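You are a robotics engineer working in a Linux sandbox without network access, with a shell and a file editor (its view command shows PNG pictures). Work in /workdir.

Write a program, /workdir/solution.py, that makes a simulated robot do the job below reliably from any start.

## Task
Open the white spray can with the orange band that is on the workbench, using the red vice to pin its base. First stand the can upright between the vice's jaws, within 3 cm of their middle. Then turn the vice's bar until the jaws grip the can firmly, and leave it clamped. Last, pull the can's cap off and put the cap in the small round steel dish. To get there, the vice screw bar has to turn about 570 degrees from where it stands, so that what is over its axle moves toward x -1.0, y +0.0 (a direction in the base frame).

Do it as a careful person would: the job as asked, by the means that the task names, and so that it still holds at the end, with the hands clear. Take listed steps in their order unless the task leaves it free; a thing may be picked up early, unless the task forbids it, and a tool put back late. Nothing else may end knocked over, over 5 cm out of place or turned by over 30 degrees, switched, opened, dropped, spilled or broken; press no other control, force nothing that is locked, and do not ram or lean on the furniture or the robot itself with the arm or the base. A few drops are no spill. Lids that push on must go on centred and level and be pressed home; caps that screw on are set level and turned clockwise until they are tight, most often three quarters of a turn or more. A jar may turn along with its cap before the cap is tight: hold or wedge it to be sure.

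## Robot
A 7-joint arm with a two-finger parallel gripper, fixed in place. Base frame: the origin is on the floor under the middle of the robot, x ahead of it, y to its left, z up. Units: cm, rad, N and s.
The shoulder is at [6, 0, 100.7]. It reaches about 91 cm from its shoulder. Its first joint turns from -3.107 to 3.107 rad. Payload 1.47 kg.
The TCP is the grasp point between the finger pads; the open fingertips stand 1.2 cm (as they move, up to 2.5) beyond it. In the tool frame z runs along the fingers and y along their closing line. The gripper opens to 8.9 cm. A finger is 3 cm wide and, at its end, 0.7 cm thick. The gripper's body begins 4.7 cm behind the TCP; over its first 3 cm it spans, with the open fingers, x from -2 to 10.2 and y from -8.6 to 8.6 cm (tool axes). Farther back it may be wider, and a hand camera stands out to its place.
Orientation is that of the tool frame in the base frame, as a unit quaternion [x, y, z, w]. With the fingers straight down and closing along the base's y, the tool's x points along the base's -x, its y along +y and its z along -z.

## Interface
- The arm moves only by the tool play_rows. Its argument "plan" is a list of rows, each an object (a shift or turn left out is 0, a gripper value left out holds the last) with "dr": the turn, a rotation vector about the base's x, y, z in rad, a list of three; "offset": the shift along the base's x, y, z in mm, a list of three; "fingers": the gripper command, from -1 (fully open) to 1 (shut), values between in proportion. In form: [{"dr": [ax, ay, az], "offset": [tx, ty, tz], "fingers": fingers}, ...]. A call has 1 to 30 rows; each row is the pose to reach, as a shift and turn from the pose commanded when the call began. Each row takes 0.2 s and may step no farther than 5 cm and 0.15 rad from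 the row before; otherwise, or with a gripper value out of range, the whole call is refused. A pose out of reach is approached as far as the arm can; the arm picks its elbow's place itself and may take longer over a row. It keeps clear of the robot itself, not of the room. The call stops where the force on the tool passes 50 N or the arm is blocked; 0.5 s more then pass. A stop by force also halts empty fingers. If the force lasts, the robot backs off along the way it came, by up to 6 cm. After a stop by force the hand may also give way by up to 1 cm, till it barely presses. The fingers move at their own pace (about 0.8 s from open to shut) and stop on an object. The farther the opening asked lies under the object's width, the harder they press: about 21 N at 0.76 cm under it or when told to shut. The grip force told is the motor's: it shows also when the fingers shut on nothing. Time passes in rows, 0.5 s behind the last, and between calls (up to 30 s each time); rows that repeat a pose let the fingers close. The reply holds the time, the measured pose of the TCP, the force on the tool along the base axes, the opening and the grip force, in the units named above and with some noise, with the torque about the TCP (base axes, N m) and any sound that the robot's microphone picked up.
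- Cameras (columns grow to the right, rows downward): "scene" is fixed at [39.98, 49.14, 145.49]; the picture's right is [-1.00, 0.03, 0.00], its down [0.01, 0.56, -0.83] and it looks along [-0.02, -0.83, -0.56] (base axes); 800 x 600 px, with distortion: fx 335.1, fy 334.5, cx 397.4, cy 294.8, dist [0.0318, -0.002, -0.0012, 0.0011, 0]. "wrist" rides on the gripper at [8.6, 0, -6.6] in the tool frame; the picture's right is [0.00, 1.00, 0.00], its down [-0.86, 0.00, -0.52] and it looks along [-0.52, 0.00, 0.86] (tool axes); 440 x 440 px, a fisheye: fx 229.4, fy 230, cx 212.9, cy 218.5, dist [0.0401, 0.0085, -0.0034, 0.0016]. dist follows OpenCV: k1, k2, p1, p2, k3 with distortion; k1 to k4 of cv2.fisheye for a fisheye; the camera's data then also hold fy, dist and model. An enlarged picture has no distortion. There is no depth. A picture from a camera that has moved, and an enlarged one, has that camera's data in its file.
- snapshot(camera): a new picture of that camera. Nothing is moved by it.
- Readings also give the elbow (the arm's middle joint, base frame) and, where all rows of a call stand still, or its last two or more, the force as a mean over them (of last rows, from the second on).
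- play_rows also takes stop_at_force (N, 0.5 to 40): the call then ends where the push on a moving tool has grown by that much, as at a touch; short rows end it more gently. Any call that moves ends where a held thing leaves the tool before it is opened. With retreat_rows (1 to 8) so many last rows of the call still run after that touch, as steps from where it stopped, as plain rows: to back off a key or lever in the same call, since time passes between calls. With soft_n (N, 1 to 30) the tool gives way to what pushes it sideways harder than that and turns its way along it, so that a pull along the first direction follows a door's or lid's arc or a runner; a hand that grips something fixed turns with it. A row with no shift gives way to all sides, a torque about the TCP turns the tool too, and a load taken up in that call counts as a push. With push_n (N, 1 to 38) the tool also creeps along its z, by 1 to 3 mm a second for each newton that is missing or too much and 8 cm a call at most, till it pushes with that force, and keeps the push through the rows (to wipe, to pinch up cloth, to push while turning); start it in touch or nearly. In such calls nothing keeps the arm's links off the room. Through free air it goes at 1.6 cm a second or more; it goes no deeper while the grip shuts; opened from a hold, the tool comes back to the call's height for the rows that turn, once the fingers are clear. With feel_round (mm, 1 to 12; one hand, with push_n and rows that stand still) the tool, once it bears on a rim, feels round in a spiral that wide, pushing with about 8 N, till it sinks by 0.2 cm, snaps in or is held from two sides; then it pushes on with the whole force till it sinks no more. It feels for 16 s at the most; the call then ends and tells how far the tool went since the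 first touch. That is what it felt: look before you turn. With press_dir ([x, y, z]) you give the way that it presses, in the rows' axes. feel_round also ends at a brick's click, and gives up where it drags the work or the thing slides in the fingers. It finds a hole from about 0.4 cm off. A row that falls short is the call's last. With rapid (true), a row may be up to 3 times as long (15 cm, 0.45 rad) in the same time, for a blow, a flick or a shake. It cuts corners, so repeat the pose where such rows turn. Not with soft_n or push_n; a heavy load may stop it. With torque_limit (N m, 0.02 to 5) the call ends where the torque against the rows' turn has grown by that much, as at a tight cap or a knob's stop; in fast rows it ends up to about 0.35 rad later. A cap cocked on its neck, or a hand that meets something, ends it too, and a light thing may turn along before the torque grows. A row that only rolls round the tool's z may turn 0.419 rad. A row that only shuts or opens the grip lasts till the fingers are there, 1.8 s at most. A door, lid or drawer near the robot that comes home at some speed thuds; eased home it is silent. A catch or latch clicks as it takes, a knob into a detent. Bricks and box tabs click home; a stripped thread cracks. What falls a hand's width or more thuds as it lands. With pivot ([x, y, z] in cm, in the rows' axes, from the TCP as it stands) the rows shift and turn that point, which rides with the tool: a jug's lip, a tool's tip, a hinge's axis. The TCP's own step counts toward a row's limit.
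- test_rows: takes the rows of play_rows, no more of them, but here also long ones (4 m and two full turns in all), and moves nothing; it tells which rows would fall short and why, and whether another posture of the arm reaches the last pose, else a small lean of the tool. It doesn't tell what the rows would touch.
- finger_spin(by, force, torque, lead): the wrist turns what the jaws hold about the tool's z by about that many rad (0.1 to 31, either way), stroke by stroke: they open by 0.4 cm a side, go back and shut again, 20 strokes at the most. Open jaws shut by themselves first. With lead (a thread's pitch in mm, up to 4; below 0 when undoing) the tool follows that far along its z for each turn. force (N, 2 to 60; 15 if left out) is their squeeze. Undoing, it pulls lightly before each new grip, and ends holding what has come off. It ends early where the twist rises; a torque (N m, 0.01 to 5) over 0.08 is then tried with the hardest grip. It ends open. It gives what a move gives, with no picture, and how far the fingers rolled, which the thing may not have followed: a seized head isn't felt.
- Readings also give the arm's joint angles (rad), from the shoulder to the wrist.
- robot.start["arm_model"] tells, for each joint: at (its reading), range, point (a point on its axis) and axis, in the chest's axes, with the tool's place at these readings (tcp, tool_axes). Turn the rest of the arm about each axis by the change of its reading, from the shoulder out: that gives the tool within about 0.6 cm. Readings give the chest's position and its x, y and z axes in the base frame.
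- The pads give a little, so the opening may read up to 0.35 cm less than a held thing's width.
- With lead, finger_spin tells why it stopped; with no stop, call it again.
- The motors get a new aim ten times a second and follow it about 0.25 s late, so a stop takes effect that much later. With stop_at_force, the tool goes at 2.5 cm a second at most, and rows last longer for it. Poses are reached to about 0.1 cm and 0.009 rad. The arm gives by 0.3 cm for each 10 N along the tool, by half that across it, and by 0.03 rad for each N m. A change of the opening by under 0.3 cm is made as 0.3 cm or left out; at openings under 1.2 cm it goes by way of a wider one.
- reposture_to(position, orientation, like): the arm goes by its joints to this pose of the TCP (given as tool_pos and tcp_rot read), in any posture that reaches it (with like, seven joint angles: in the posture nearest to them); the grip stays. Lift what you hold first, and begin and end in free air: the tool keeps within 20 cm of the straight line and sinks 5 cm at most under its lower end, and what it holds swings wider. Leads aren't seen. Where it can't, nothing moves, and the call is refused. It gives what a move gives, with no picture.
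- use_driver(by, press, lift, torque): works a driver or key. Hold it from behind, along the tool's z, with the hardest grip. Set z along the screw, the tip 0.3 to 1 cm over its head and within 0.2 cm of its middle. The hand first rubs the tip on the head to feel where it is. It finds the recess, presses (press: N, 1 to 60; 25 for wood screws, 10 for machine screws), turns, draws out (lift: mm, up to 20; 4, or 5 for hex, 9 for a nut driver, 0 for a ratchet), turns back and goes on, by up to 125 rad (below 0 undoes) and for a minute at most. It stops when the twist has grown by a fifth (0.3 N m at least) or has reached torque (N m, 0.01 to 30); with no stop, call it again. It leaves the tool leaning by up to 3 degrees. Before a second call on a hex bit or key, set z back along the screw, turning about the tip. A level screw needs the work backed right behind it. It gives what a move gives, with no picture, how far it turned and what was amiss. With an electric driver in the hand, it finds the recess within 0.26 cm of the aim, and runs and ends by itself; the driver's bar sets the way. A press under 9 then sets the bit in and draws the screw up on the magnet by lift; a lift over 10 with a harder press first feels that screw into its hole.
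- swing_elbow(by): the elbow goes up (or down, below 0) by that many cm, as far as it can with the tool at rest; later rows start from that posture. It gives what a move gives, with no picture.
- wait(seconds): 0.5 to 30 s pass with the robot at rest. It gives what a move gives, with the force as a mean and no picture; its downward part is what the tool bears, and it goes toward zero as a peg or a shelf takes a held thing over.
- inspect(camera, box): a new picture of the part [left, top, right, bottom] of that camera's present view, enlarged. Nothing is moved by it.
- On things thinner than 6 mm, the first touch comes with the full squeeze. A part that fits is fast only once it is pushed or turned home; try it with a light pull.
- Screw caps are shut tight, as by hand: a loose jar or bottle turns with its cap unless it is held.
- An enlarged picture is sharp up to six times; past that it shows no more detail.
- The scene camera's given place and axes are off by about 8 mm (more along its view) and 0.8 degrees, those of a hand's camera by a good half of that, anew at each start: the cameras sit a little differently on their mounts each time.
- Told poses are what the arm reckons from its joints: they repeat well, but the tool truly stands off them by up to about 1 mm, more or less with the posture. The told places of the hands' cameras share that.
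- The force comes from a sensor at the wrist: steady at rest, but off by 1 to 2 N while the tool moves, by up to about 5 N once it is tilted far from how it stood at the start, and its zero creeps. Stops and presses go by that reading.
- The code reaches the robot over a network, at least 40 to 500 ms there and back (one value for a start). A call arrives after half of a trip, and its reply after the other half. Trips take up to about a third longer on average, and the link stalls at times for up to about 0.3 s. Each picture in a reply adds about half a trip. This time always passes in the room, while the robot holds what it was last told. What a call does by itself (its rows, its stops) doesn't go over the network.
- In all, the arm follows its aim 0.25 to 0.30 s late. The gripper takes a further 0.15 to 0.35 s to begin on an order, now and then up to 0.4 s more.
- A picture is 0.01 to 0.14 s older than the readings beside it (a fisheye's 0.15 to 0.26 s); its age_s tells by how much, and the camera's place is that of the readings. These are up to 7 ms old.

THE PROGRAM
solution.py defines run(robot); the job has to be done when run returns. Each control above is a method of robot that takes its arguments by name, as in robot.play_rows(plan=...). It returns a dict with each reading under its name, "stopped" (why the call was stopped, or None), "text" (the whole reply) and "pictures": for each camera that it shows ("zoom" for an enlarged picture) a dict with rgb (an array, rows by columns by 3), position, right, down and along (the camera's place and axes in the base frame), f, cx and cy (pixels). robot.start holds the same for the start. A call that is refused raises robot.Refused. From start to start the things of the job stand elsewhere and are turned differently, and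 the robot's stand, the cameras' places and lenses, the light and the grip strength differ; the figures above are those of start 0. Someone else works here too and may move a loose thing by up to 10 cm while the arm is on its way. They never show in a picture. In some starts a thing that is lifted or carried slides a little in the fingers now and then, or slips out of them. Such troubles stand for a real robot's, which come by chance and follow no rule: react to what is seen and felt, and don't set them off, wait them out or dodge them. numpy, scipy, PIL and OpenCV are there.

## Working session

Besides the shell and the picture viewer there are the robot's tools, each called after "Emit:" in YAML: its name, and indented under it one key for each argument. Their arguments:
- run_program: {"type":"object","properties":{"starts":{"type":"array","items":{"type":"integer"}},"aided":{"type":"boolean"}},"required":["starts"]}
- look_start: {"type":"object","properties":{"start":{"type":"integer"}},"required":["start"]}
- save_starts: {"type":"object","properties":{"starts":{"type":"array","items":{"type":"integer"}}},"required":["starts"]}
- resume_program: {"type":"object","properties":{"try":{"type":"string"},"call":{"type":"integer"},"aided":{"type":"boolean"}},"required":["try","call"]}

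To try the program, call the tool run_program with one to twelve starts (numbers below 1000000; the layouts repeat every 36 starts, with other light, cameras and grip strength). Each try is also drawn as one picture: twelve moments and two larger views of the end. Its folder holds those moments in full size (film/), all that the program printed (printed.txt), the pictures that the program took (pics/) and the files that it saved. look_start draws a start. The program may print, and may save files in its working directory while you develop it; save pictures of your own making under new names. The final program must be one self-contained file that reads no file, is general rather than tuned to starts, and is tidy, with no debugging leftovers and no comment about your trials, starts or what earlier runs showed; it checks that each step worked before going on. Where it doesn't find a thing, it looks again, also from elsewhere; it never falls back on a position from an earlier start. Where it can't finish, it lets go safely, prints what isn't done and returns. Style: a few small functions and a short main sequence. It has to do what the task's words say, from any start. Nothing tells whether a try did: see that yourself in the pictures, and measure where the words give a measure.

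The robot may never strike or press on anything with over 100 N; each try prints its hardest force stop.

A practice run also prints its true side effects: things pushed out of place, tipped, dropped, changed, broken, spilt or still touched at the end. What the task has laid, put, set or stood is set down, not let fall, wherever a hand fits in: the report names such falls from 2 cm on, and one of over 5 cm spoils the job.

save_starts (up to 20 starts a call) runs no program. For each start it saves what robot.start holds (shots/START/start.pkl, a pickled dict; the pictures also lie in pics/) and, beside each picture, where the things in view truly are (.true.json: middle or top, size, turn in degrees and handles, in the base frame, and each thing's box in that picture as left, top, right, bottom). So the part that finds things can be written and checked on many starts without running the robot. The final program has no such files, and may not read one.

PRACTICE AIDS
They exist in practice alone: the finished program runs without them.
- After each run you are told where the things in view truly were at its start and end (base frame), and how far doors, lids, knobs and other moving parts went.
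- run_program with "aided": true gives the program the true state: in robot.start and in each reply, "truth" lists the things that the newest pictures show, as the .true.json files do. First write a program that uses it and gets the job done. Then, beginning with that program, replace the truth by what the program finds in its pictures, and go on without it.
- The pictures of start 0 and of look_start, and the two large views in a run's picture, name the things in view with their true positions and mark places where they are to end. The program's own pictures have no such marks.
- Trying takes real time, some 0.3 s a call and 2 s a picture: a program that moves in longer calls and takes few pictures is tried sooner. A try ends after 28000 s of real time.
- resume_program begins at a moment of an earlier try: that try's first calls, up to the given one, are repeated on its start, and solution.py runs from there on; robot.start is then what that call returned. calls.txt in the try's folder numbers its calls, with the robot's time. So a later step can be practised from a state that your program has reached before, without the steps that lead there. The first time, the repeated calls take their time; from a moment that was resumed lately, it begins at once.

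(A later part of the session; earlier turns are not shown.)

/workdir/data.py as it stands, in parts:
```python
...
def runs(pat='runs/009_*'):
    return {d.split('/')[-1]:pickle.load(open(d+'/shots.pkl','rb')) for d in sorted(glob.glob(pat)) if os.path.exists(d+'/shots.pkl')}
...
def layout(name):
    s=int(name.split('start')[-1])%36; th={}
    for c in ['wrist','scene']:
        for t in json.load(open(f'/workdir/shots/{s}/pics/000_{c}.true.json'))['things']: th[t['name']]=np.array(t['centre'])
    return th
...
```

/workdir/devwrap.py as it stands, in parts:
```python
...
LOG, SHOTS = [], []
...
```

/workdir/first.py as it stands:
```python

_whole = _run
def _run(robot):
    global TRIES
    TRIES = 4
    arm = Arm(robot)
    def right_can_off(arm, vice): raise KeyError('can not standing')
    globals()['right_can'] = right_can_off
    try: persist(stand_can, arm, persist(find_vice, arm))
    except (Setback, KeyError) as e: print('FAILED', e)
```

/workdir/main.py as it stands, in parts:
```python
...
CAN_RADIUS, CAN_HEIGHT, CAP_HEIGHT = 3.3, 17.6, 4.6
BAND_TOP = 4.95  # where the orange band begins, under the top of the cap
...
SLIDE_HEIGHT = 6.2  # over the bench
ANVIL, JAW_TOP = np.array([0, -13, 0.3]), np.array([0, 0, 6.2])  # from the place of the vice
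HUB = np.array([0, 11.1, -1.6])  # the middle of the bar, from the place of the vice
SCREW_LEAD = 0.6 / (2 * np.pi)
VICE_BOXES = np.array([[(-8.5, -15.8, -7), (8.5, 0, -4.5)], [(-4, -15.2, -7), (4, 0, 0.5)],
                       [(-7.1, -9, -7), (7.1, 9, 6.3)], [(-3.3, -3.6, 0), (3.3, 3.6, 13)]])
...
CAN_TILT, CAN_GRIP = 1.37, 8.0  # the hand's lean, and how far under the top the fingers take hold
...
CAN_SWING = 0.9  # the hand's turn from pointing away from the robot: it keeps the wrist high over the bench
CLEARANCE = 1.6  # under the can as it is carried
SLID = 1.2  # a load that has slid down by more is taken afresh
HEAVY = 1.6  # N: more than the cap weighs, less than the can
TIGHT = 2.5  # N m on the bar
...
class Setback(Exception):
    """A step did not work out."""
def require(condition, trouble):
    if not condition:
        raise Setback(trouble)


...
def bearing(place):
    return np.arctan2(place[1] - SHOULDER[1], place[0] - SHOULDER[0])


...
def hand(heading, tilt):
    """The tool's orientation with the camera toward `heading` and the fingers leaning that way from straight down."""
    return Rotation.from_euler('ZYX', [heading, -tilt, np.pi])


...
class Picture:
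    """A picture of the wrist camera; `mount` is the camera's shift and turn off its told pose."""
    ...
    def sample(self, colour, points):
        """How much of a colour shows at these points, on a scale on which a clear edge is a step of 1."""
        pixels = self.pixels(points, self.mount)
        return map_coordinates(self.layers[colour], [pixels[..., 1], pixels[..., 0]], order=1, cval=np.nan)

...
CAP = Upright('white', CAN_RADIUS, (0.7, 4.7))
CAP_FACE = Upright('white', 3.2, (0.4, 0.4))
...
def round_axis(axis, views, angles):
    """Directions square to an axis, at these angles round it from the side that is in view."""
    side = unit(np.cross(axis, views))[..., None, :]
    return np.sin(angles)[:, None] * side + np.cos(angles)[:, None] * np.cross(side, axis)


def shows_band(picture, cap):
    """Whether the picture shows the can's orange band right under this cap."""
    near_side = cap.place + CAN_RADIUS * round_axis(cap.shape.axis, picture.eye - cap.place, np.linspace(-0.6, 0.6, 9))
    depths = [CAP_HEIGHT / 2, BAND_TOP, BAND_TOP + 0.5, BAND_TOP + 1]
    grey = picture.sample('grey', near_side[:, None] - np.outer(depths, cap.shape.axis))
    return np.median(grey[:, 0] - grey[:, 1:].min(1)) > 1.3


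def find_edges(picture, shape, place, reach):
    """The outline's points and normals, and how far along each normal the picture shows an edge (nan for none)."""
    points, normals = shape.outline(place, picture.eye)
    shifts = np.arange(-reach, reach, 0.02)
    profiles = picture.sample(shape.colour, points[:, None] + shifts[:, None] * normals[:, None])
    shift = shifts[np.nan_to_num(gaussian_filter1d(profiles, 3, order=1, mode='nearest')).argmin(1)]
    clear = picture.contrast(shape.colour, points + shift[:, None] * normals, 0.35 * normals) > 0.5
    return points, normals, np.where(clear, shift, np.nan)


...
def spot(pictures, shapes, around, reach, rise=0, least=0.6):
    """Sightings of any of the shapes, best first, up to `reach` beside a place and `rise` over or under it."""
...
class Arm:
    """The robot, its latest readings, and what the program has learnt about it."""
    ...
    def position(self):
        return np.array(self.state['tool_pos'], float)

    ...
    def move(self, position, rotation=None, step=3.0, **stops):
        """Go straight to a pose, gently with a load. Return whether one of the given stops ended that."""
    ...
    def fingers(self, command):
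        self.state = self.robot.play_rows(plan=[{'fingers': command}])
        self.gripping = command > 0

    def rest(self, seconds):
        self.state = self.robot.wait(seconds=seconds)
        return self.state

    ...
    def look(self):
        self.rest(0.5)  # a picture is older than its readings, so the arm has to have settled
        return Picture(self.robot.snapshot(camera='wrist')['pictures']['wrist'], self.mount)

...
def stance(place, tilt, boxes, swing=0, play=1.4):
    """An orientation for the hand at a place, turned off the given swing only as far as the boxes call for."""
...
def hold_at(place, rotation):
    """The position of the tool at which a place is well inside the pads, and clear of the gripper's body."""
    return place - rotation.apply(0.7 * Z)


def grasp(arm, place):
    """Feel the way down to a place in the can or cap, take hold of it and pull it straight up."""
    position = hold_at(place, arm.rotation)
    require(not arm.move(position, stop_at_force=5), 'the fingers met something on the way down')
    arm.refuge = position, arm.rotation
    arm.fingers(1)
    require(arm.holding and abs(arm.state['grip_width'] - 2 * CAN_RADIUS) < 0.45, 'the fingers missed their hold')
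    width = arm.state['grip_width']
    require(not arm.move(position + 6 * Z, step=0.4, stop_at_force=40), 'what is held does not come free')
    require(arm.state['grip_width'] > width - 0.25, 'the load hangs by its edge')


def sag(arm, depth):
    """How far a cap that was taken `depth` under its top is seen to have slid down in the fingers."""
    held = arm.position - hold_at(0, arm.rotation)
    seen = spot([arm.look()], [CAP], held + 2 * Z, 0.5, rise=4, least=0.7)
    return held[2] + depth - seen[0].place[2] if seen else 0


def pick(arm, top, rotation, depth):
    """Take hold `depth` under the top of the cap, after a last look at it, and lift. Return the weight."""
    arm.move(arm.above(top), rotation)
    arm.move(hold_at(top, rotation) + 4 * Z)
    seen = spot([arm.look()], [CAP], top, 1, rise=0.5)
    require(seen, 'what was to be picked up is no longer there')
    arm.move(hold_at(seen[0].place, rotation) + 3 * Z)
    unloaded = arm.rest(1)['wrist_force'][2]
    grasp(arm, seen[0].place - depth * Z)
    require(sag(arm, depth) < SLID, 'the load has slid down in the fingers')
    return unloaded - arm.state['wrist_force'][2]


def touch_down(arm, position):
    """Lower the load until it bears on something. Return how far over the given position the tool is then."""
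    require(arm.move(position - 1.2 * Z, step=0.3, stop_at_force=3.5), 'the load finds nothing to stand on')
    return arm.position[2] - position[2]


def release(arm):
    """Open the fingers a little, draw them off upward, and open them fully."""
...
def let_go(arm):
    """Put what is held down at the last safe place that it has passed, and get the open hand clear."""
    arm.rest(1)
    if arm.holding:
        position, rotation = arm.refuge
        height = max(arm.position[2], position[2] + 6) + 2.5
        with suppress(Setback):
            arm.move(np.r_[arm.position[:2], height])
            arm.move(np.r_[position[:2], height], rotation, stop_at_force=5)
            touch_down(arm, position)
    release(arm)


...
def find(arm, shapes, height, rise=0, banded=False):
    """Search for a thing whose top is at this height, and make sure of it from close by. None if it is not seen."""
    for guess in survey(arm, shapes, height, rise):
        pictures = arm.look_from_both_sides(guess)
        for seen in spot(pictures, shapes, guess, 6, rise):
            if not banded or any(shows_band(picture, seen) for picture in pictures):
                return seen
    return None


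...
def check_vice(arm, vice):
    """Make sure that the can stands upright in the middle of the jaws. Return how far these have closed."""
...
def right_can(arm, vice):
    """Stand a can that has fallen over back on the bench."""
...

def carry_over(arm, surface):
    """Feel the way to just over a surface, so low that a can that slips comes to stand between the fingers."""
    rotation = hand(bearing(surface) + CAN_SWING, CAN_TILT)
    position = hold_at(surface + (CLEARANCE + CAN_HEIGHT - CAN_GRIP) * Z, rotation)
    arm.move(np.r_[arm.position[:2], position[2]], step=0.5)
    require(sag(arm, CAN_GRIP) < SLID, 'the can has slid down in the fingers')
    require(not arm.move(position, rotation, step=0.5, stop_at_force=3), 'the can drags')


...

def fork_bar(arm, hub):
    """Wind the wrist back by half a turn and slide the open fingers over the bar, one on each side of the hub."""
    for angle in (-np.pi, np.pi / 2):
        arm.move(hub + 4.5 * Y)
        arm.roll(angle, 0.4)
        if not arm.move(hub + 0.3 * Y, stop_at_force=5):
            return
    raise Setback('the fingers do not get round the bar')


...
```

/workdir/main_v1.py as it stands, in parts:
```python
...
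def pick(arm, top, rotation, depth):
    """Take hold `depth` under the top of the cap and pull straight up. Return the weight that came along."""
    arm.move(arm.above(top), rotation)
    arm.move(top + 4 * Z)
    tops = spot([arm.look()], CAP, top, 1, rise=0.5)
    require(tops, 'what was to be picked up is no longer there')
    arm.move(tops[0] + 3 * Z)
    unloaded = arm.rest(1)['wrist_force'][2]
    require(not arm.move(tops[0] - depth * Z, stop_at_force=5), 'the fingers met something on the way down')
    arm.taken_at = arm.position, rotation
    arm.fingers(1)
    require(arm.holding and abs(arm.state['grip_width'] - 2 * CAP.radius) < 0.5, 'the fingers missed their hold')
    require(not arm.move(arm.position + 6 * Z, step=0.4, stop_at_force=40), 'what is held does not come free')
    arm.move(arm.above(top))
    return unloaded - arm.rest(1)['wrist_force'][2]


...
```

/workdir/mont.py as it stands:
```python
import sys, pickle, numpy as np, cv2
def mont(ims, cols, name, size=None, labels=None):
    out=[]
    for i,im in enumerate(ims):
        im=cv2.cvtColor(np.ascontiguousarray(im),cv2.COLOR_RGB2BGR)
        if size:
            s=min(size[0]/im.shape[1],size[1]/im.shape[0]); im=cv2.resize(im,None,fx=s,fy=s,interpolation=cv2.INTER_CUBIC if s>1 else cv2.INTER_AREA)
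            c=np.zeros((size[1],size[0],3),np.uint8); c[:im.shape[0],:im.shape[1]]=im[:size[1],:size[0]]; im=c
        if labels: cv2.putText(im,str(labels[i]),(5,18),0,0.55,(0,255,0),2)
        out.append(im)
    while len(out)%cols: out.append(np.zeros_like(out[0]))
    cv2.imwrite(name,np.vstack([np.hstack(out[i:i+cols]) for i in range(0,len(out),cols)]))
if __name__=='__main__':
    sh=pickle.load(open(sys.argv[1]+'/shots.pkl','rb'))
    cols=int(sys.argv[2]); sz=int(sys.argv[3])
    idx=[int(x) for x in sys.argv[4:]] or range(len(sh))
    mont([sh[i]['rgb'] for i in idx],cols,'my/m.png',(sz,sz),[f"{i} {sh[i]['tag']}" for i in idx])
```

```bash
cd /workdir && cat > lg.sh <<'E'
grep -n "grasp\|touch_down\|carry\|sag\|move<let_go\|##" $1/log.txt | sed -E 's/MOVE //; s/; the commanded pose.*(##|$)/ \1/; s/the force on the tool changed by as much as was asked/FORCE/; s/ J \[[^]]*\]//; s/<(pick|stand_can)//g; s/Upright-white //' | cut -c1-200
E
sh lg.sh runs/016_start110; echo; sh lg.sh runs/016_start109 | sed -n 1,26p; grep "grasp" runs/016_start1{10,09}/log.txt | sed -E 's/.* J / /' | head -3
```

```text
17:move<grasp t 52.6 p [56.48, -38.15, 97.7] F [0.2, 0.6, -0.6] T [0.0, -0.08, -0.08] w 8.87 0.1 None
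18:move<grasp t 57.9 p [56.51, -38.25, 103.68] F [0.0, 0.3, -3.1] T [0.03, -0.14, -0.04] w 6.55 28.0 None
19:SPOT sag pics [9] around [ 57.17 -38.08 105.54] 0.5 4 ->  cpu 0.1
21:move<carry_over<_run t 60.7 p [56.5, -38.23, 105.9] F [-0.1, 0.3, -2.6] T [0.0, -0.07, -0.06] w 6.55 27.8 None
22:SPOT sag<carry_over<_run pics [10] around [ 57.16 -38.06 107.76] 0.5 4 ->  cpu 0.0
23:move<carry_over<_run t 63.4 p [56.45, -36.57, 106.03] F [0.1, 1.1, -0.1] T [0.25, -0.15, -0.04] w 6.63 27.3 stopped in row 5: FORCE 
24:move<let_go<_run t 65.9 p [56.44, -36.7, 108.35] F [-0.4, 0.2, -2.7] T [0.02, -0.06, -0.05] w 6.63 27.8 None
25:move<let_go<_run t 67.1 p [56.44, -38.27, 108.56] F [0.1, 0.0, -2.9] T [0.05, -0.07, 0.0] w 6.63 27.5 None
26:move<touch_down<let_go<_run t 70.0 p [56.49, -38.21, 106.03] F [0.4, -0.1, -0.7] T [0.03, -0.15, -0.02] w 6.63 28.0 stopped in row 11: FORCE 
38:move<grasp t 102.8 p [58.04, -40.09, 97.69] F [0.1, 0.3, -0.8] T [0.01, -0.1, -0.04] w 8.87 0.1 None
39:move<grasp t 108.5 p [58.08, -40.16, 103.69] F [0.1, 0.4, -2.9] T [0.01, -0.1, -0.06] w 6.55 27.8 None
40:SPOT sag pics [15] around [ 58.74 -39.99 105.55] 0.5 4 ->  cpu 0.0
42:move<carry_over<_run t 111.2 p [58.12, -40.14, 105.91] F [-0.1, 0.6, -2.9] T [0.02, -0.11, -0.1] w 6.55 28.2 None
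43:SPOT sag<carry_over<_run pics [16] around [ 58.78 -39.97 107.77] 0.5 4 ->  cpu 0.0
44:move<carry_over<_run t 121.1 p [56.62, -22.63, 106.06] F [0.7, -0.7, -0.4] T [-0.03, -0.08, -0.06] w 6.55 27.9 stopped in row 8: FORCE 
45:move<let_go<_run t 123.6 p [56.59, -22.55, 108.38] F [0.6, 0.3, -2.5] T [0.01, -0.03, 0.01] w 6.55 29.0 None
46:move<let_go<_run t 131.3 p [58.06, -40.11, 108.58] F [0.5, 0.8, -3.0] T [0.01, -0.1, -0.11] w 6.55 27.4 None
47:move<touch_down<let_go<_run t 140.4 p [58.13, -40.07, 97.65] F [1.0, 0.4, -1.3] T [0.05, -0.1, -0.07] w 6.55 27.8 stopped in row 10: FORCE 
59:move<grasp t 173.5 p [58.1, -40.1, 97.71] F [0.3, 0.7, -0.6] T [0.01, -0.06, -0.09] w 8.87 0.0 None
60:move<grasp t 179.0 p [58.15, -40.07, 103.73] F [0.7, 0.0, -2.6] T [0.02, -0.02, 0.01] w 6.55 27.9 None
61:SPOT sag pics [21] around [ 58.81 -39.9  105.58] 0.5 4 ->  cpu 0.0
63:move<carry_over<_run t 181.7 p [58.11, -40.13, 105.95] F [0.0, 0.7, -2.8] T [0.0, -0.07, -0.11] w 6.55 27.5 None
64:SPOT sag<carry_over<_run pics [22] around [ 58.77 -39.96 107.8 ] 0.5 4 ->  cpu 0.0
65:move<carry_over<_run t 184.4 p [57.97, -37.91, 106.0] F [0.1, 0.3, -0.8] T [0.01, -0.12, -0.04] w 5.24 1.5 stopped in row 5: the held thing left the tool 

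17:move<grasp t 65.3 p [46.49, -32.93, 97.68] F [0.6, -0.1, -0.3] T [0.05, 0.0, -0.02] w 8.88 0.1 None
18:move<grasp t 71.6 p [46.46, -32.93, 103.61] F [0.7, 0.3, -2.3] T [0.04, 0.03, -0.08] w 6.52 27.8 None
19:SPOT sag pics [9] around [ 47.13 -32.78 105.47] 0.5 4 ->  cpu 0.0
21:move<carry_over<_run t 75.5 p [46.46, -32.95, 105.82] F [0.7, -0.3, -2.5] T [0.06, 0.01, 0.01] w 6.52 28.0 None
22:SPOT sag<carry_over<_run pics [10] around [ 47.13 -32.8  107.68] 0.5 4 ->  cpu 0.0
23:move<carry_over<_run t 85.9 p [46.33, -17.75, 105.97] F [0.5, -1.0, -0.6] T [0.01, 0.03, 0.01] w 6.52 27.9 stopped in row 3: FORCE 
24:move<let_go<_run t 89.1 p [46.29, -17.72, 108.3] F [0.4, 0.1, -2.3] T [0.04, 0.04, -0.02] w 6.52 27.7 None
25:move<let_go<_run t 96.2 p [46.5, -32.99, 108.41] F [0.5, 0.4, -2.6] T [0.04, -0.01, -0.09] w 6.52 27.9 None
26:move<touch_down<let_go<_run t 105.6 p [46.45, -33.05, 97.77] F [0.9, -0.1, -0.6] T [0.01, -0.06, -0.02] w 6.52 27.7 stopped in row 8: FORCE 
38:move<grasp t 144.8 p [46.35, -32.95, 97.78] F [0.5, -0.3, -0.5] T [0.07, -0.01, 0.01] w 8.84 0.0 None
39:move<grasp t 151.1 p [46.33, -32.98, 103.75] F [0.6, -0.2, -2.5] T [0.06, 0.0, -0.02] w 6.52 27.9 None
40:SPOT sag pics [15] around [ 47.   -32.83 105.61] 0.5 4 ->  cpu 0.0
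42:move<carry_over<_run t 155.0 p [46.36, -32.93, 105.88] F [0.6, 0.0, -2.8] T [0.06, -0.04, -0.04] w 6.52 28.0 None
43:SPOT sag<carry_over<_run pics [16] around [ 47.03 -32.78 107.74] 0.5 4 ->  cpu 0.0
44:move<carry_over<_run t 165.3 p [46.36, -17.95, 105.86] F [0.0, -1.0, -1.6] T [0.03, -0.01, 0.0] w 6.52 27.7 stopped in row 2: FORCE 
45:move<let_go<_run t 168.6 p [46.4, -17.95, 108.36] F [0.3, -0.5, -2.4] T [0.06, 0.02, 0.02] w 6.52 27.6 None
46:move<let_go<_run t 175.5 p [46.37, -32.96, 108.31] F [0.3, -0.2, -2.8] T [0.07, -0.05, -0.03] w 6.52 27.2 None
47:move<touch_down<let_go<_run t 184.9 p [46.32, -32.98, 97.77] F [0.6, 0.1, -0.8] T [0.04, -0.03, -0.05] w 6.52 28.3 stopped in row 8: FORCE 
59:move<grasp t 225.3 p [46.39, -32.93, 97.6] F [0.5, 0.1, -0.5] T [0.06, -0.01, -0.05] w 8.84 0.1 None
60:move<grasp t 231.7 p [46.37, -32.89, 103.65] F [0.2, -0.2, -2.6] T [0.07, -0.02, -0.03] w 6.52 27.1 None
61:SPOT sag pics [21] around [ 47.04 -32.73 105.51] 0.5 4 ->  cpu 0.1
63:move<carry_over<_run t 235.7 p [46.36, -32.8, 105.83] F [0.3, 0.1, -2.4] T [0.05, 0.01, -0.07] w 6.52 27.2 None
64:SPOT sag<carry_over<_run pics [22] around [ 47.03 -32.65 107.69] 0.5 4 -> [ 47.09 -32.63 112.26] 0.71 cpu 0.1
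65:move<let_go<_run t 240.8 p [46.35, -32.85, 108.33] F [0.3, 0.3, -2.8] T [0.06, -0.06, -0.09] w 6.52 28.1 None
66:move<let_go<_run t 242.0 p [46.34, -32.86, 108.28] F [0.4, 0.3, -2.8] T [0.06, -0.04, -0.1] w 6.52 26.9 None
67:move<touch_down<let_go<_run t 250.2 p [46.39, -32.91, 99.45] F [0.1, 0.1, -0.9] T [0.12, -0.1, -0.09] w 6.52 27.6 stopped in row 2: FORCE 
 [-0.904, 0.412, -0.072, 1.913, 1.677, 1.197, -2.304] None
 [-0.894, 0.316, -0.082, 1.888, 1.627, 1.187, -2.175] None
 [-0.932, 0.483, -0.037, 1.808, 1.663, 1.183, -2.267] None
```

View /workdir/runs/016_start109/film.png

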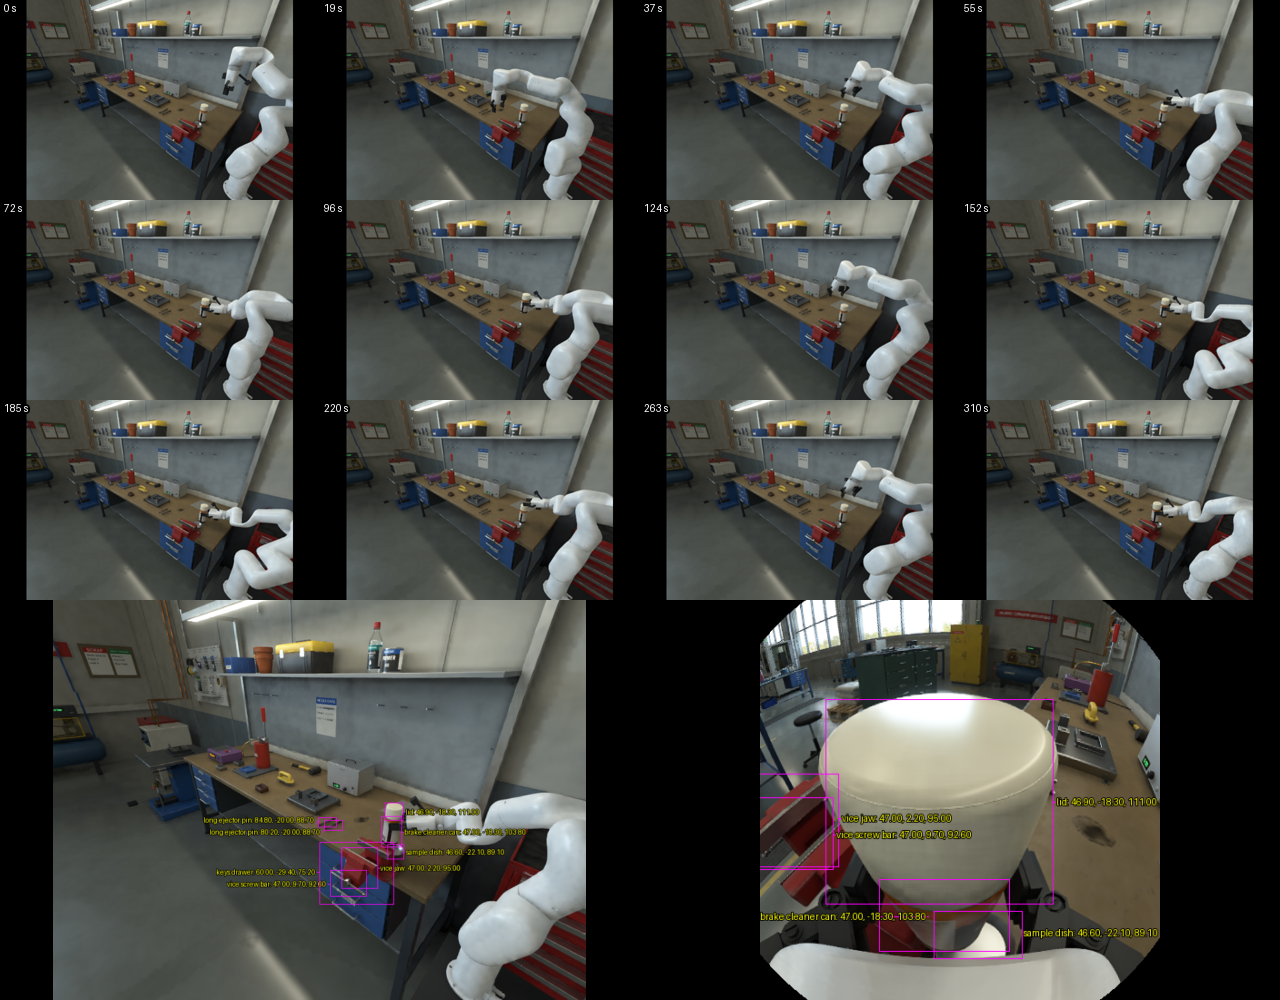

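```bash
cd /workdir && grep -n "" runs/016_start109/calls.txt | sed -n 34,46p | cut -c1-60; cat > probe.py <<'E'

def _run(robot):
    arm = Arm(robot); arm.gripping = True
    def shot(tag):
        z = robot.inspect(camera='scene', box=[300, 215, 460, 375])['pictures']['zoom']; SHOTS.append(dict(z, tag=tag)); arm.look()
        t = robot.snapshot(camera='scene')['truth']
        print(tag, arm.position, arm.state['wrist_force'], arm.state['grip_width'], [(x['name'], x['centre']) for x in t if x['name'] in ('lid', 'brake cleaner can')])
    p = arm.position
    for dy in (-2, -1, 1, 3, 5, 7, 9):
        arm.move(np.r_[arm.position[:2], 112]); arm.move(np.r_[p[0], p[1] + dy, 112])
        arm.move(np.r_[p[0], p[1] + dy, 100], step=0.5, stop_at_force=3)
        print('edge y', round(arm.position[1] + 0.39 + 3.3 + 1.2, 2), 'z', round(arm.position[2] - 97.72 - 6.2, 2))
    arm.move(np.r_[arm.position[:2], 112]); arm.move(np.r_[p[:2], 112]); arm.move(p + 1.6 * Z); shot('before')
    arm.state = robot.play_rows(plan=[{'fingers': -0.58}] * 3); shot('loose')
    arm.fingers(1); shot('shut')
E
cat main.py devwrap.py probe.py > solution.py
```

```text
34:34 67.8 s play_rows
35:35 71.6 s play_rows
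36:36 73.0 s wait
37:37 73.5 s snapshot
38:38 75.5 s play_rows
39:39 76.9 s wait
40:40 77.3 s snapshot
41:41 84.4 s play_rows
42:42 85.9 s play_rows
43:43 87.8 s wait
44:44 89.1 s play_rows
45:45 96.2 s play_rows
46:46 103.1 s play_rows
```

Emit:
resume_program:
  try: "016_start109"
  call: 43
  aided: true

```text
start 109: the program ran to its end; ended at 151 s after 38 calls; force stops 0; side effects: lubricant can/cap is still touched; picture: runs/017_start109/film.png
truly, at the start (base frame, cm): brake cleaner can middle [47.0, -33.0, 96.1], turned 0.0 degrees; vice jaw middle [47.0, 2.2, 95.0], slid to 7.2 (shut 0.0, open 8.0); vice screw bar middle [47.0, 9.7, 92.6], turned to 4320.0 degrees (shut 0.0, open 200.0); sample dish middle [46.6, -22.1, 89.1], turned -173.0 degrees; lid middle [47.0, -33.0, 103.3], turned 0.0 degrees
truly, at the end (base frame, cm): brake cleaner can middle [45.5, -19.6, 98.3], turned 55.0 degrees; vice jaw middle [47.0, 2.2, 95.0], slid to 7.2 (shut 0.0, open 8.0); vice screw bar middle [47.0, 9.7, 92.6], turned to 4320.0 degrees (shut 0.0, open 200.0); sample dish middle [47.7, -24.6, 89.1], turned -162.0 degrees; lid middle [45.2, -18.7, 105.4], turned 55.0 degrees; keys drawer middle [60.0, -29.4, 75.2], slid to 0.0 (shut 0.0, open 40.8); long ejector pin middle [80.2, -20.0, 88.7], turned -5.0 degrees; long ejector pin middle [84.8, -20.0, 88.7], turned -4.0 degrees
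truly, parts that move: vice jaw slides from 0 (shut) to 80 (open) mm: 72 at the start, 72 to 72 on the way, 72 at the end; vice screw bar turns from 0 (shut) to 200 (open) degrees: 4320 at the start, 4320 to 4320 on the way, 4320 at the end; keys drawer slides from 0 (shut) to 408 (open) mm: 0 at the start, 0 to 0 on the way, 0 at the end; springs drawer slides from 0 (shut) to 408 (open) mm: 0 at the start, 0 to 0 on the way, 0 at the end
edge y -15.01 z -1.19
edge y -13.97 z 1.25
edge y -12.0 z 2.67
edge y -10.05 z 4.11
edge y -8.16 z 5.48
edge y -5.97 z 6.35
edge y -4.05 z 6.3
before [ 46.32 -17.85 107.51] [0.5, -0.1, -2.5] 6.52 [('brake cleaner can', [46.8, -17.7, 105.9]), ('lid', [46.8, -17.6, 113.1])]
loose [ 46.32 -17.85 107.53] [0.3, 0.0, -0.2] 7.04 [('brake cleaner can', [45.4, -19.5, 98.2]), ('lid', [45.1, -18.6, 105.4])]
shut [ 46.3  -17.85 107.52] [0.3, 0.0, -0.4] 6.64 [('brake cleaner can', [45.5, -19.6, 98.3]), ('lid', [45.2, -18.7, 105.4])]
```

```bash
cd /workdir && python3 mont.py runs/017_start109 3 400 0 2 4 1 3 5
```

```text
(no output)
```

View /workdir/my/m.png

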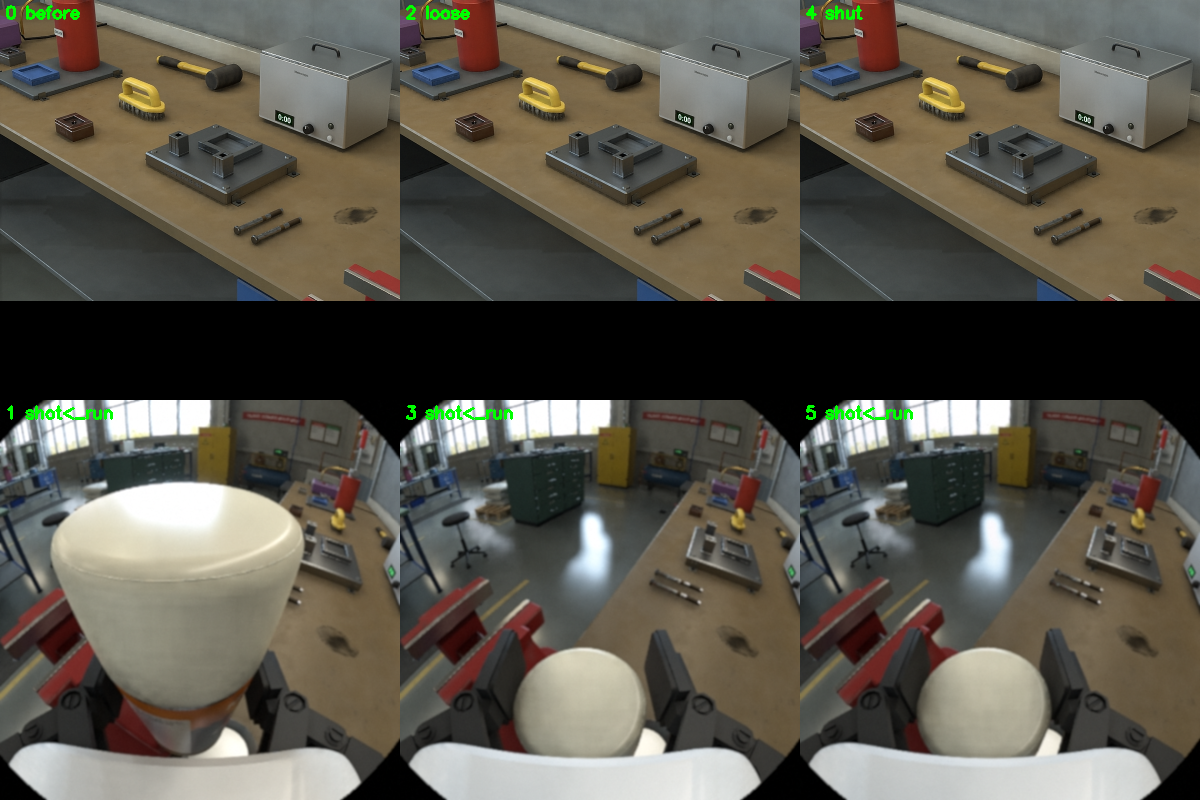

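```bash
cd /workdir && cat > ed.py <<'E'
s=open('main.py').read()
def sub(a,b,new):
    global s
    i=s.index(a); j=s.index(b,i); s=s[:i]+new+s[j:]
def rep(a,b):
    global s
    assert s.count(a)==1,(a,s.count(a)); s=s.replace(a,b)
def save(): open('main.py','w').write(s)
E
python3 - <<'E'
from ed import *
rep("ANVIL, JAW_TOP = np.array([0, -13, 0.3]), np.array([0, 0, 6.2])  # from the place of the vice\n","")
rep("CLEARANCE = 1.6  # under the can as it is carried\n","CAN_WAY = np.array([(0, -20, -2.2), (0, -19.5, 1.5), (0, -10.5, 8.1)])  # of its foot, up the vice's sloping back\n")
rep("SLID = 1.2  # a load that has slid down by more is taken afresh\n","")
rep("position + 6 * Z, step=0.4","position + 4 * Z, step=0.4")
sub("def sag(","def pick(","")
rep("""    require(sag(arm, depth) < SLID, 'the load has slid down in the fingers')
    return unloaded - arm.state['wrist_force'][2]""","""    return unloaded - arm.rest(1)['wrist_force'][2]""")
rep("max(arm.position[2], position[2] + 6) + 2.5","max(arm.position[2], position[2] + 4) + 2.5")
rep("depths = [CAP_HEIGHT / 2, BAND_TOP, BAND_TOP + 0.5, BAND_TOP + 1]","depths = np.r_[CAP_HEIGHT / 2, BAND_TOP + np.linspace(0, 1.3, 14)]")
sub("def carry_over(","def fork_bar(",'''def carry_can(arm, foot):
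    """Make sure that the can still sits in the fingers as it was taken, and feel the way to a place for its foot."""
    top = arm.position - hold_at(-CAN_GRIP * Z, arm.rotation)
    require(shows_band(arm.look(), top, Z), 'the can has slid down in the fingers')
    rotation = hand(bearing(foot) + CAN_SWING, CAN_TILT)
    position = hold_at(foot + (CAN_HEIGHT - CAN_GRIP) * Z, rotation)
    require(not arm.move(position, rotation, step=0.5, stop_at_force=3), 'the can catches on something')


def seat_can(arm, vice):
    """Lower the can into the gap, trying again a little aside if it comes down on a jaw."""
    lift = CAN_WAY[-1] * Z
    for aside in (0, 0.35, -0.35):
        carry_can(arm, vice + aside * Y + lift)
        over_gap = arm.position
        if touch_down(arm, over_gap - lift) < 4.5 or spot([arm.look()], [CAP_FACE], vice + CAN_HEIGHT * Z, 1):
            return
        arm.move(over_gap)
    raise Setback('the can does not go between the jaws')


def stand_can(arm, vice):
    """Stand the can between the jaws."""
    can = find(arm, [CAP], vice[2] + CAN_HEIGHT - SLIDE_HEIGHT / 2, rise=SLIDE_HEIGHT / 2, banded=True)
    if not can:
        right_can(arm, vice)
        raise Setback('the can had fallen over')
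    pick(arm, can.place, stance(can.place - CAN_GRIP * Z, CAN_TILT, vice + VICE_BOXES[:-1], CAN_SWING, 0.35), CAN_GRIP)
    x, y, _ = can.place - vice
    behind_jaws = y < -CAN_RADIUS
    for foot in [(x, min(y, CAN_WAY[0, 1]), CAN_WAY[0, 2]), *CAN_WAY] if behind_jaws else [(x, y, CAN_WAY[-1, 2])]:
        carry_can(arm, vice + foot)
    seat_can(arm, vice)
    release(arm)
    check_vice(arm, vice)


''')
sub("def shows_band(","def find_edges(",'''def shows_band(picture, top, axis):
    """Whether the picture shows the orange band of a can with this top and axis."""
    near_side = top + CAN_RADIUS * round_axis(axis, picture.eye - top, np.linspace(-0.6, 0.6, 9))
    depths = np.r_[CAP_HEIGHT / 2, BAND_TOP + np.linspace(0, 1.3, 14)]
    grey = picture.sample('grey', near_side[:, None] - np.outer(depths, axis))
    return np.median(grey[:, 0] - grey[:, 1:].min(1)) > 1.3


''')
rep("shows_band(picture, seen)","shows_band(picture, seen.place, seen.shape.axis)")
rep("[(-4, -15.2, -7), (4, 0, 0.5)]","[(-4, -15.2, -7), (4, 0, 3)]")
save()
E
cat > t8.py <<'E'
from main import *
from data import runs,mont
import sys
np.set_printoptions(precision=1,suppress=True,linewidth=200)
ims=[]
for k,sh in runs(sys.argv[1]).items():
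    o=[]
    for p in sh:
        if not p['tag'].startswith(('sag','carry_can')): continue
        P=Picture(p,p['mount']); R=np.array([p['right'],p['down'],p['along']]).T@np.array([[0,1,0],[-.86,0,-.52],[-.52,0,.86]])
        top=p['tool_pos']+0.7*R[:,2]+8*Z; v=[]
        for up in (0,0.7,1.5,2.5):
            near=top+up*Z+3.3*round_axis(Z,P.eye-top,np.linspace(-.6,.6,9)); g=P.sample('grey',near[:,None]-np.outer(np.r_[2.3,BAND_TOP+np.linspace(0,1.3,14)],Z))
            v.append(np.median(g[:,0]-g[:,1:].min(1)))
        o.append(np.array(v))
        if len(o) in (1,5): ims.append(p['rgb'][220:400,120:320])
    print(k,*o)
mont(ims,6,'my/m.png')
E
python3 t8.py 'runs/016_*'
```

```text
016_start109 [ 5.8  4.4  0.1 -0.1] [ 5.6  4.7  0.2 -0.2] [ 5.9  5.9  1.  -0.2] [ 5.7  5.6  0.7 -0.1] [ 0.3 -0.  -0.   0.2] [ 0.4 -0.  -0.1  0.2] [ 5.9  5.9  2.1 -0.1] [ 5.8  5.8  1.5 -0.2]
016_start110 [6.  5.3 0.2 0.6] [6.3 5.9 0.3 0.4] [6.7 6.4 0.3 0.2] [6.6 6.3 0.2 0.3] [6.7 6.7 1.1 0.3] [6.4 6.4 0.9 0.3]
016_start116 [1.  0.7 0.6 0.5] [0.9 0.7 0.7 0.7] [5.9 6.  0.3 0.4] [6.1 6.1 0.3 0.4] [5.8 5.7 0.4 0.4] [5.7 5.6 0.3 0.4] [6.1 6.1 0.3 0.4] [6.2 6.2 0.3 0.4]
```

View /workdir/my/m.png

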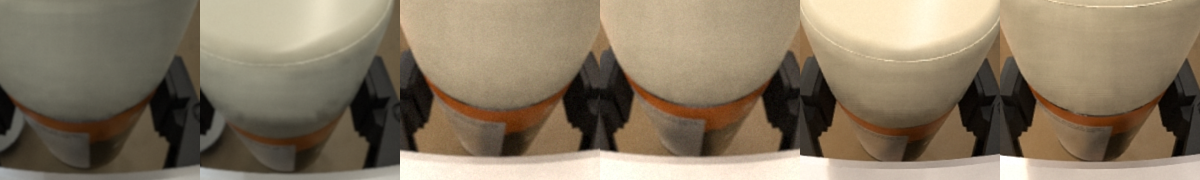

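```bash
cd /workdir && cat > t9.py <<'E'
from main import *
from data import runs,layout
np.set_printoptions(precision=1,suppress=True,linewidth=200)
B=[]
for k,sh in runs('runs/01[15]_*').items():
    P=[Picture(p,p['mount']) for p in sh if p['tag']=='both<find<stand_can'][:2]
    f=spot(P,[CAP],np.r_[layout(k)['brake cleaner can'][:2],108.7],6,3.1)
    if f:
        v=[]
        for p in P:
            near=f[0].place+3.3*round_axis(Z,p.eye-f[0].place,np.linspace(-.6,.6,9)); g=p.sample('grey',near[:,None]-np.outer(np.r_[2.3,BAND_TOP+np.linspace(0,1.3,14)],Z)); v.append(np.median(g[:,0]-g[:,1:].min(1)))
        B.append(v)
print(np.array(B).T)
E
python3 t9.py; cat main.py devwrap.py first.py > solution.py
```

```text
[[2.9 1.9 2.1 2.7 3.  3.  3.7 4.1 4.6 3.1 2.6 1.9 2.3 3.8 4.6 2.6 3.3]
 [3.4 3.  2.8 2.6 3.1 3.3 3.2 2.7 2.9 3.1 2.8 3.  2.7 3.3 2.8 2.8 3.1]]
```

Emit:
run_program:
  starts: [110,116,109,120,114,44]
  aided: true

```text
start 110: the program ran to its end; ended at 151 s after 89 calls; force stops 0; side effects: none; picture: runs/018_start110/film.png
truly, at the start (base frame, cm): brake cleaner can middle [57.0, -38.0, 96.1], turned 0.0 degrees; vice jaw middle [57.0, -2.8, 95.0], slid to 7.2 (shut 0.0, open 8.0); vice screw bar middle [57.0, 4.7, 92.6], turned to 4320.0 degrees (shut 0.0, open 200.0); sample dish middle [40.8, -54.2, 89.1], turned -127.0 degrees; lid middle [57.0, -38.0, 103.3], turned 0.0 degrees
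truly, at the end (base frame, cm): brake cleaner can middle [56.9, -6.3, 102.3], turned 30.0 degrees; vice jaw middle [57.0, -2.8, 95.0], slid to 7.2 (shut 0.0, open 8.0); vice screw bar middle [57.0, 4.7, 92.6], turned to 4320.0 degrees (shut 0.0, open 200.0); sample dish middle [40.8, -54.2, 89.1], turned -127.0 degrees; lid middle [56.9, -6.3, 109.5], turned 30.0 degrees
truly, parts that move: vice jaw slides from 0 (shut) to 80 (open) mm: 72 at the start, 72 to 72 on the way, 72 at the end; vice screw bar turns from 0 (shut) to 200 (open) degrees: 4320 at the start, 4320 to 4320 on the way, 4320 at the end; keys drawer slides from 0 (shut) to 408 (open) mm: 0 at the start, 0 to 0 on the way, 0 at the end; springs drawer slides from 0 (shut) to 408 (open) mm: 0 at the start, 0 to 0 on the way, 0 at the end
stand_can: the can has slid down in the fingers

start 116: the program ran to its end; ended at 102 s after 60 calls; force stops 0; side effects: none; picture: runs/018_start116/film.png
truly, at the start (base frame, cm): brake cleaner can middle [52.0, -38.0, 96.1], turned 0.0 degrees; vice jaw middle [52.0, -2.8, 95.0], slid to 7.2 (shut 0.0, open 8.0); vice screw bar middle [52.0, 4.7, 92.6], turned to 4320.0 degrees (shut 0.0, open 200.0); sample dish middle [42.2, -50.3, 89.1], turned -170.0 degrees; lid middle [52.0, -38.0, 103.3], turned 0.0 degrees
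truly, at the end (base frame, cm): brake cleaner can middle [51.9, -6.3, 102.3], turned 32.0 degrees; vice jaw middle [52.0, -2.8, 95.0], slid to 7.2 (shut 0.0, open 8.0); vice screw bar middle [52.0, 4.7, 92.6], turned to 4320.0 degrees (shut 0.0, open 200.0); sample dish middle [42.2, -50.3, 89.1], turned -170.0 degrees; lid middle [51.9, -6.3, 109.5], turned 32.0 degrees
truly, parts that move: vice jaw slides from 0 (shut) to 80 (open) mm: 72 at the start, 72 to 72 on the way, 72 at the end; vice screw bar turns from 0 (shut) to 200 (open) degrees: 4320 at the start, 4320 to 4320 on the way, 4320 at the end; keys drawer slides from 0 (shut) to 408 (open) mm: 0 at the start, 0 to 0 on the way, 0 at the end; springs drawer slides from 0 (shut) to 408 (open) mm: 0 at the start, 0 to 0 on the way, 0 at the end

start 109: the program ran to its end; ended at 123 s after 59 calls; force stops 0; side effects: none; picture: runs/018_start109/film.png
truly, at the start (base frame, cm): brake cleaner can middle [47.0, -33.0, 96.1], turned 0.0 degrees; vice jaw middle [47.0, 2.2, 95.0], slid to 7.2 (shut 0.0, open 8.0); vice screw bar middle [47.0, 9.7, 92.6], turned to 4320.0 degrees (shut 0.0, open 200.0); sample dish middle [46.6, -22.1, 89.1], turned -173.0 degrees; lid middle [47.0, -33.0, 103.3], turned 0.0 degrees
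truly, at the end (base frame, cm): brake cleaner can middle [47.0, -1.2, 102.3], turned 40.0 degrees; vice jaw middle [47.0, 2.2, 95.0], slid to 7.2 (shut 0.0, open 8.0); vice screw bar middle [47.0, 9.7, 92.6], turned to 4320.0 degrees (shut 0.0, open 200.0); sample dish middle [46.6, -22.1, 89.1], turned -173.0 degrees; lid middle [47.0, -1.2, 109.5], turned 40.0 degrees
truly, parts that move: vice jaw slides from 0 (shut) to 80 (open) mm: 72 at the start, 72 to 72 on the way, 72 at the end; vice screw bar turns from 0 (shut) to 200 (open) degrees: 4320 at the start, 4320 to 4320 on the way, 4320 at the end; keys drawer slides from 0 (shut) to 408 (open) mm: 0 at the start, 0 to 0 on the way, 0 at the end; springs drawer slides from 0 (shut) to 408 (open) mm: 0 at the start, 0 to 0 on the way, 0 at the end

start 120: the program ran to its end; ended at 117 s after 60 calls; force stops 0; side effects: none; picture: runs/018_start120/film.png
truly, at the start (base frame, cm): brake cleaner can middle [57.0, -38.0, 96.1], turned 0.0 degrees; vice jaw middle [57.0, -2.8, 95.0], slid to 7.2 (shut 0.0, open 8.0); vice screw bar middle [57.0, 4.7, 92.6], turned to 4320.0 degrees (shut 0.0, open 200.0); sample dish middle [44.4, -36.0, 89.1], turned 110.0 degrees; lid middle [57.0, -38.0, 103.3], turned 0.0 degrees
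truly, at the end (base frame, cm): brake cleaner can middle [56.9, -6.3, 102.3], turned 34.0 degrees; vice jaw middle [57.0, -2.8, 95.0], slid to 7.2 (shut 0.0, open 8.0); vice screw bar middle [57.0, 4.7, 92.6], turned to 4320.0 degrees (shut 0.0, open 200.0); sample dish middle [44.4, -36.0, 89.1], turned 110.0 degrees; lid middle [56.9, -6.3, 109.5], turned 34.0 degrees
truly, parts that move: vice jaw slides from 0 (shut) to 80 (open) mm: 72 at the start, 72 to 72 on the way, 72 at the end; vice screw bar turns from 0 (shut) to 200 (open) degrees: 4320 at the start, 4320 to 4320 on the way, 4320 at the end; keys drawer slides from 0 (shut) to 408 (open) mm: 0 at the start, 0 to 0 on the way, 0 at the end; springs drawer slides from 0 (shut) to 408 (open) mm: 0 at the start, 0 to 0 on the way, 0 at the end

start 114: the program ran to its end; ended at 111 s after 59 calls; force stops 0; side effects: none; picture: runs/018_start114/film.png
truly, at the start (base frame, cm): brake cleaner can middle [47.0, -33.0, 96.1], turned 0.0 degrees; vice jaw middle [47.0, 2.2, 95.0], slid to 7.2 (shut 0.0, open 8.0); vice screw bar middle [47.0, 9.7, 92.6], turned to 4320.0 degrees (shut 0.0, open 200.0); sample dish middle [33.9, -43.5, 89.1], turned -169.0 degrees; lid middle [47.0, -33.0, 103.3], turned 0.0 degrees
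truly, at the end (base frame, cm): brake cleaner can middle [47.0, -1.2, 102.3], turned 40.0 degrees; vice jaw middle [47.0, 2.2, 95.0], slid to 7.2 (shut 0.0, open 8.0); vice screw bar middle [47.0, 9.7, 92.6], turned to 4320.0 degrees (shut 0.0, open 200.0); sample dish middle [33.9, -43.5, 89.1], turned -169.0 degrees; lid middle [47.0, -1.2, 109.5], turned 40.0 degrees
truly, parts that move: vice jaw slides from 0 (shut) to 80 (open) mm: 72 at the start, 72 to 72 on the way, 72 at the end; vice screw bar turns from 0 (shut) to 200 (open) degrees: 4320 at the start, 4320 to 4320 on the way, 4320 at the end; keys drawer slides from 0 (shut) to 408 (open) mm: 0 at the start, 0 to 0 on the way, 0 at the end; springs drawer slides from 0 (shut) to 408 (open) mm: 0 at the start, 0 to 0 on the way, 0 at the end

start 44: the program ran to its end; ended at 262 s after 158 calls; force stops 0; side effects: none; picture: runs/018_start44/film.png
truly, at the start (base frame, cm): brake cleaner can middle [52.0, -38.0, 96.1], turned 0.0 degrees; vice jaw middle [52.0, -2.8, 95.0], slid to 7.2 (shut 0.0, open 8.0); vice screw bar middle [52.0, 4.7, 92.6], turned to 4320.0 degrees (shut 0.0, open 200.0); sample dish middle [42.2, -50.3, 89.1], turned -170.0 degrees
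truly, at the end (base frame, cm): brake cleaner can middle [51.9, -6.2, 102.3], turned 34.0 degrees; vice jaw middle [52.0, -2.8, 95.0], slid to 7.2 (shut 0.0, open 8.0); vice screw bar middle [52.0, 4.7, 92.6], turned to 4320.0 degrees (shut 0.0, open 200.0); sample dish middle [42.2, -50.3, 89.1], turned -170.0 degrees; lid middle [51.9, -6.2, 109.5], turned 34.0 degrees
truly, parts that move: vice jaw slides from 0 (shut) to 80 (open) mm: 72 at the start, 72 to 72 on the way, 72 at the end; vice screw bar turns from 0 (shut) to 200 (open) degrees: 4320 at the start, 4320 to 4320 on the way, 4320 at the end; keys drawer slides from 0 (shut) to 408 (open) mm: 0 at the start, 0 to 0 on the way, 0 at the end; springs drawer slides from 0 (shut) to 408 (open) mm: 0 at the start, 0 to 0 on the way, 0 at the end
stand_can: the can has slid down in the fingers
stand_can: the can has slid down in the fingers
stand_can: the can has slid down in the fingers
```

```bash
cd /workdir && python3 - <<'E'
from ed import *
sub("def shows_band(","def find_edges(",'''def band_shift(picture, top, axis, contrast):
    """How far the orange band shows under its place on a can with this top and axis; infinite if not at all."""
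    near_side = top + CAN_RADIUS * round_axis(axis, picture.eye - top, np.linspace(-0.6, 0.6, 9))
    shifts = np.arange(-1.5, 4, 0.05)
    grey = picture.sample('grey', near_side[:, None] - np.outer(BAND_TOP + shifts, axis))
    orange = np.median(grey[:, :1] - np.minimum.accumulate(grey, axis=1), axis=0) > contrast
    return min(shifts[orange], default=np.inf)


''')
rep("any(shows_band(picture, seen.place, seen.shape.axis) for picture in pictures)","any(band_shift(picture, seen.place, seen.shape.axis, 1.3) < 1.3 for picture in pictures)")
sub("def carry_can(","def stand_can(",'''def carry_can(arm, foot):
    """Feel the way to a place for the can's foot, allowing for how far it is seen to have slid in the fingers."""
    slid = band_shift(arm.look(), arm.position - hold_at(-CAN_GRIP * Z, arm.rotation), Z, 3)
    require(np.isfinite(slid), 'the can has slid far down in the fingers')
    rotation = hand(bearing(foot) + CAN_SWING, CAN_TILT)
    position = hold_at(foot + (CAN_HEIGHT - CAN_GRIP + slid) * Z, rotation)
    require(not arm.move(position, rotation, step=0.5, stop_at_force=3), 'the can catches on something')


def seat_can(arm, vice):
    """Lower the can into the gap, trying again a little aside if it comes down on a jaw."""
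    lift = CAN_WAY[-1] * Z
    for aside in (0, 0.35, -0.35):
        carry_can(arm, vice + aside * Y + lift)
        over_gap = arm.position
        if touch_down(arm, over_gap - lift) < 4.5 or spot([arm.look()], [CAP_FACE], vice + CAN_HEIGHT * Z, 1):
            return
        arm.move(over_gap)
    raise Setback('the can does not go between the jaws')


''')
save()
E
cat > t8.py <<'E'
from main import *
from data import runs,mont,layout
import sys,re
np.set_printoptions(precision=2,suppress=True,linewidth=200)
for k,sh in runs(sys.argv[1]).items():
    o=[]
    for p in sh:
        if not p['tag'].startswith(('sag','carry_can')): continue
        P=Picture(p,p['mount']); R=np.array([p['right'],p['down'],p['along']]).T@np.array([[0,1,0],[-.86,0,-.52],[-.52,0,.86]])
        o.append(band_shift(P,p['tool_pos']+0.7*R[:,2]+8*Z,Z,3))
    P=[Picture(p,p['mount']) for p in sh if p['tag'].startswith('both<find<stand_can')][:2]
    f=spot(P,[CAP],np.r_[layout(k)['brake cleaner can'][:2],108.7],6,3.1)
    td=[float(re.search(r' p \[.*?, .*?, (.*?)\]',l).group(1)) for l in open(f'runs/{k}/log.txt') if 'touch_down' in l]
    print(k,np.array([band_shift(p,f[0].place,Z,1.3) for p in P]) if f else None,np.array(o),td)
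E
python3 t8.py 'runs/01[68]_*'; python3 t8.py 'runs/011_*' | cut -c1-30 | tr '\n' ' '
```

```text
016_start109 [-0.1 -0.1] [ 0.5   0.45  0.05  0.1   2.6   2.45 -0.1   0.  ] [97.77, 97.77, 99.45]
016_start110 [-0.15 -0.1 ] [0.45 0.35 0.2  0.25 0.   0.  ] [106.03, 97.65]
016_start116 [-0.4  -0.15] [1.75 1.85 0.25 0.25 0.15 0.2  0.2  0.2 ] [99.12, 97.57, 97.52]
018_start109 [-0.05 -0.05] [ 0.15  0.1  -0.05  0.1   0.1 ] [104.19]
018_start110 [-0.15 -0.05] [2.55 0.3  0.25 0.2  0.25 0.3 ] [99.63, 103.86]
018_start114 [-0.35 -0.3 ] [0.15 0.25 0.3  0.2  0.25] [104.15]
018_start116 [-0.5  -0.15] [0.25 0.3  0.35 0.35 0.15] [103.63]
018_start120 [-0.2  -0.15] [0.3  0.35 0.25 0.4  0.75] [103.99]
018_start44 [-0.35 -0.25] [2.25 1.55 1.55 1.5  1.65 1.9  0.25 0.3  0.15 0.15 0.1 ] [98.97, 98.67, 99.28, 103.82]
011_start108 [-0.3 -0.2] [] [] 011_start109 [-0.1 -0.1] [] [] 011_start110 [-0.1  -0.05] []  011_start111 [-0.2 -0.1] [] [] 011_start112 [-0.3  -0.25] []  011_start113 [-0.3  -0.25] []  011_start114 [-0.4  -0.35] []  011_start115 [-0.4 -0.2] [] [] 011_start116 [-0.45 -0.15] []  011_start117 [-0.3  -0.15] []  011_start118 None [] [] 011_start120 [-0.2 -0.1] [] [] 
```

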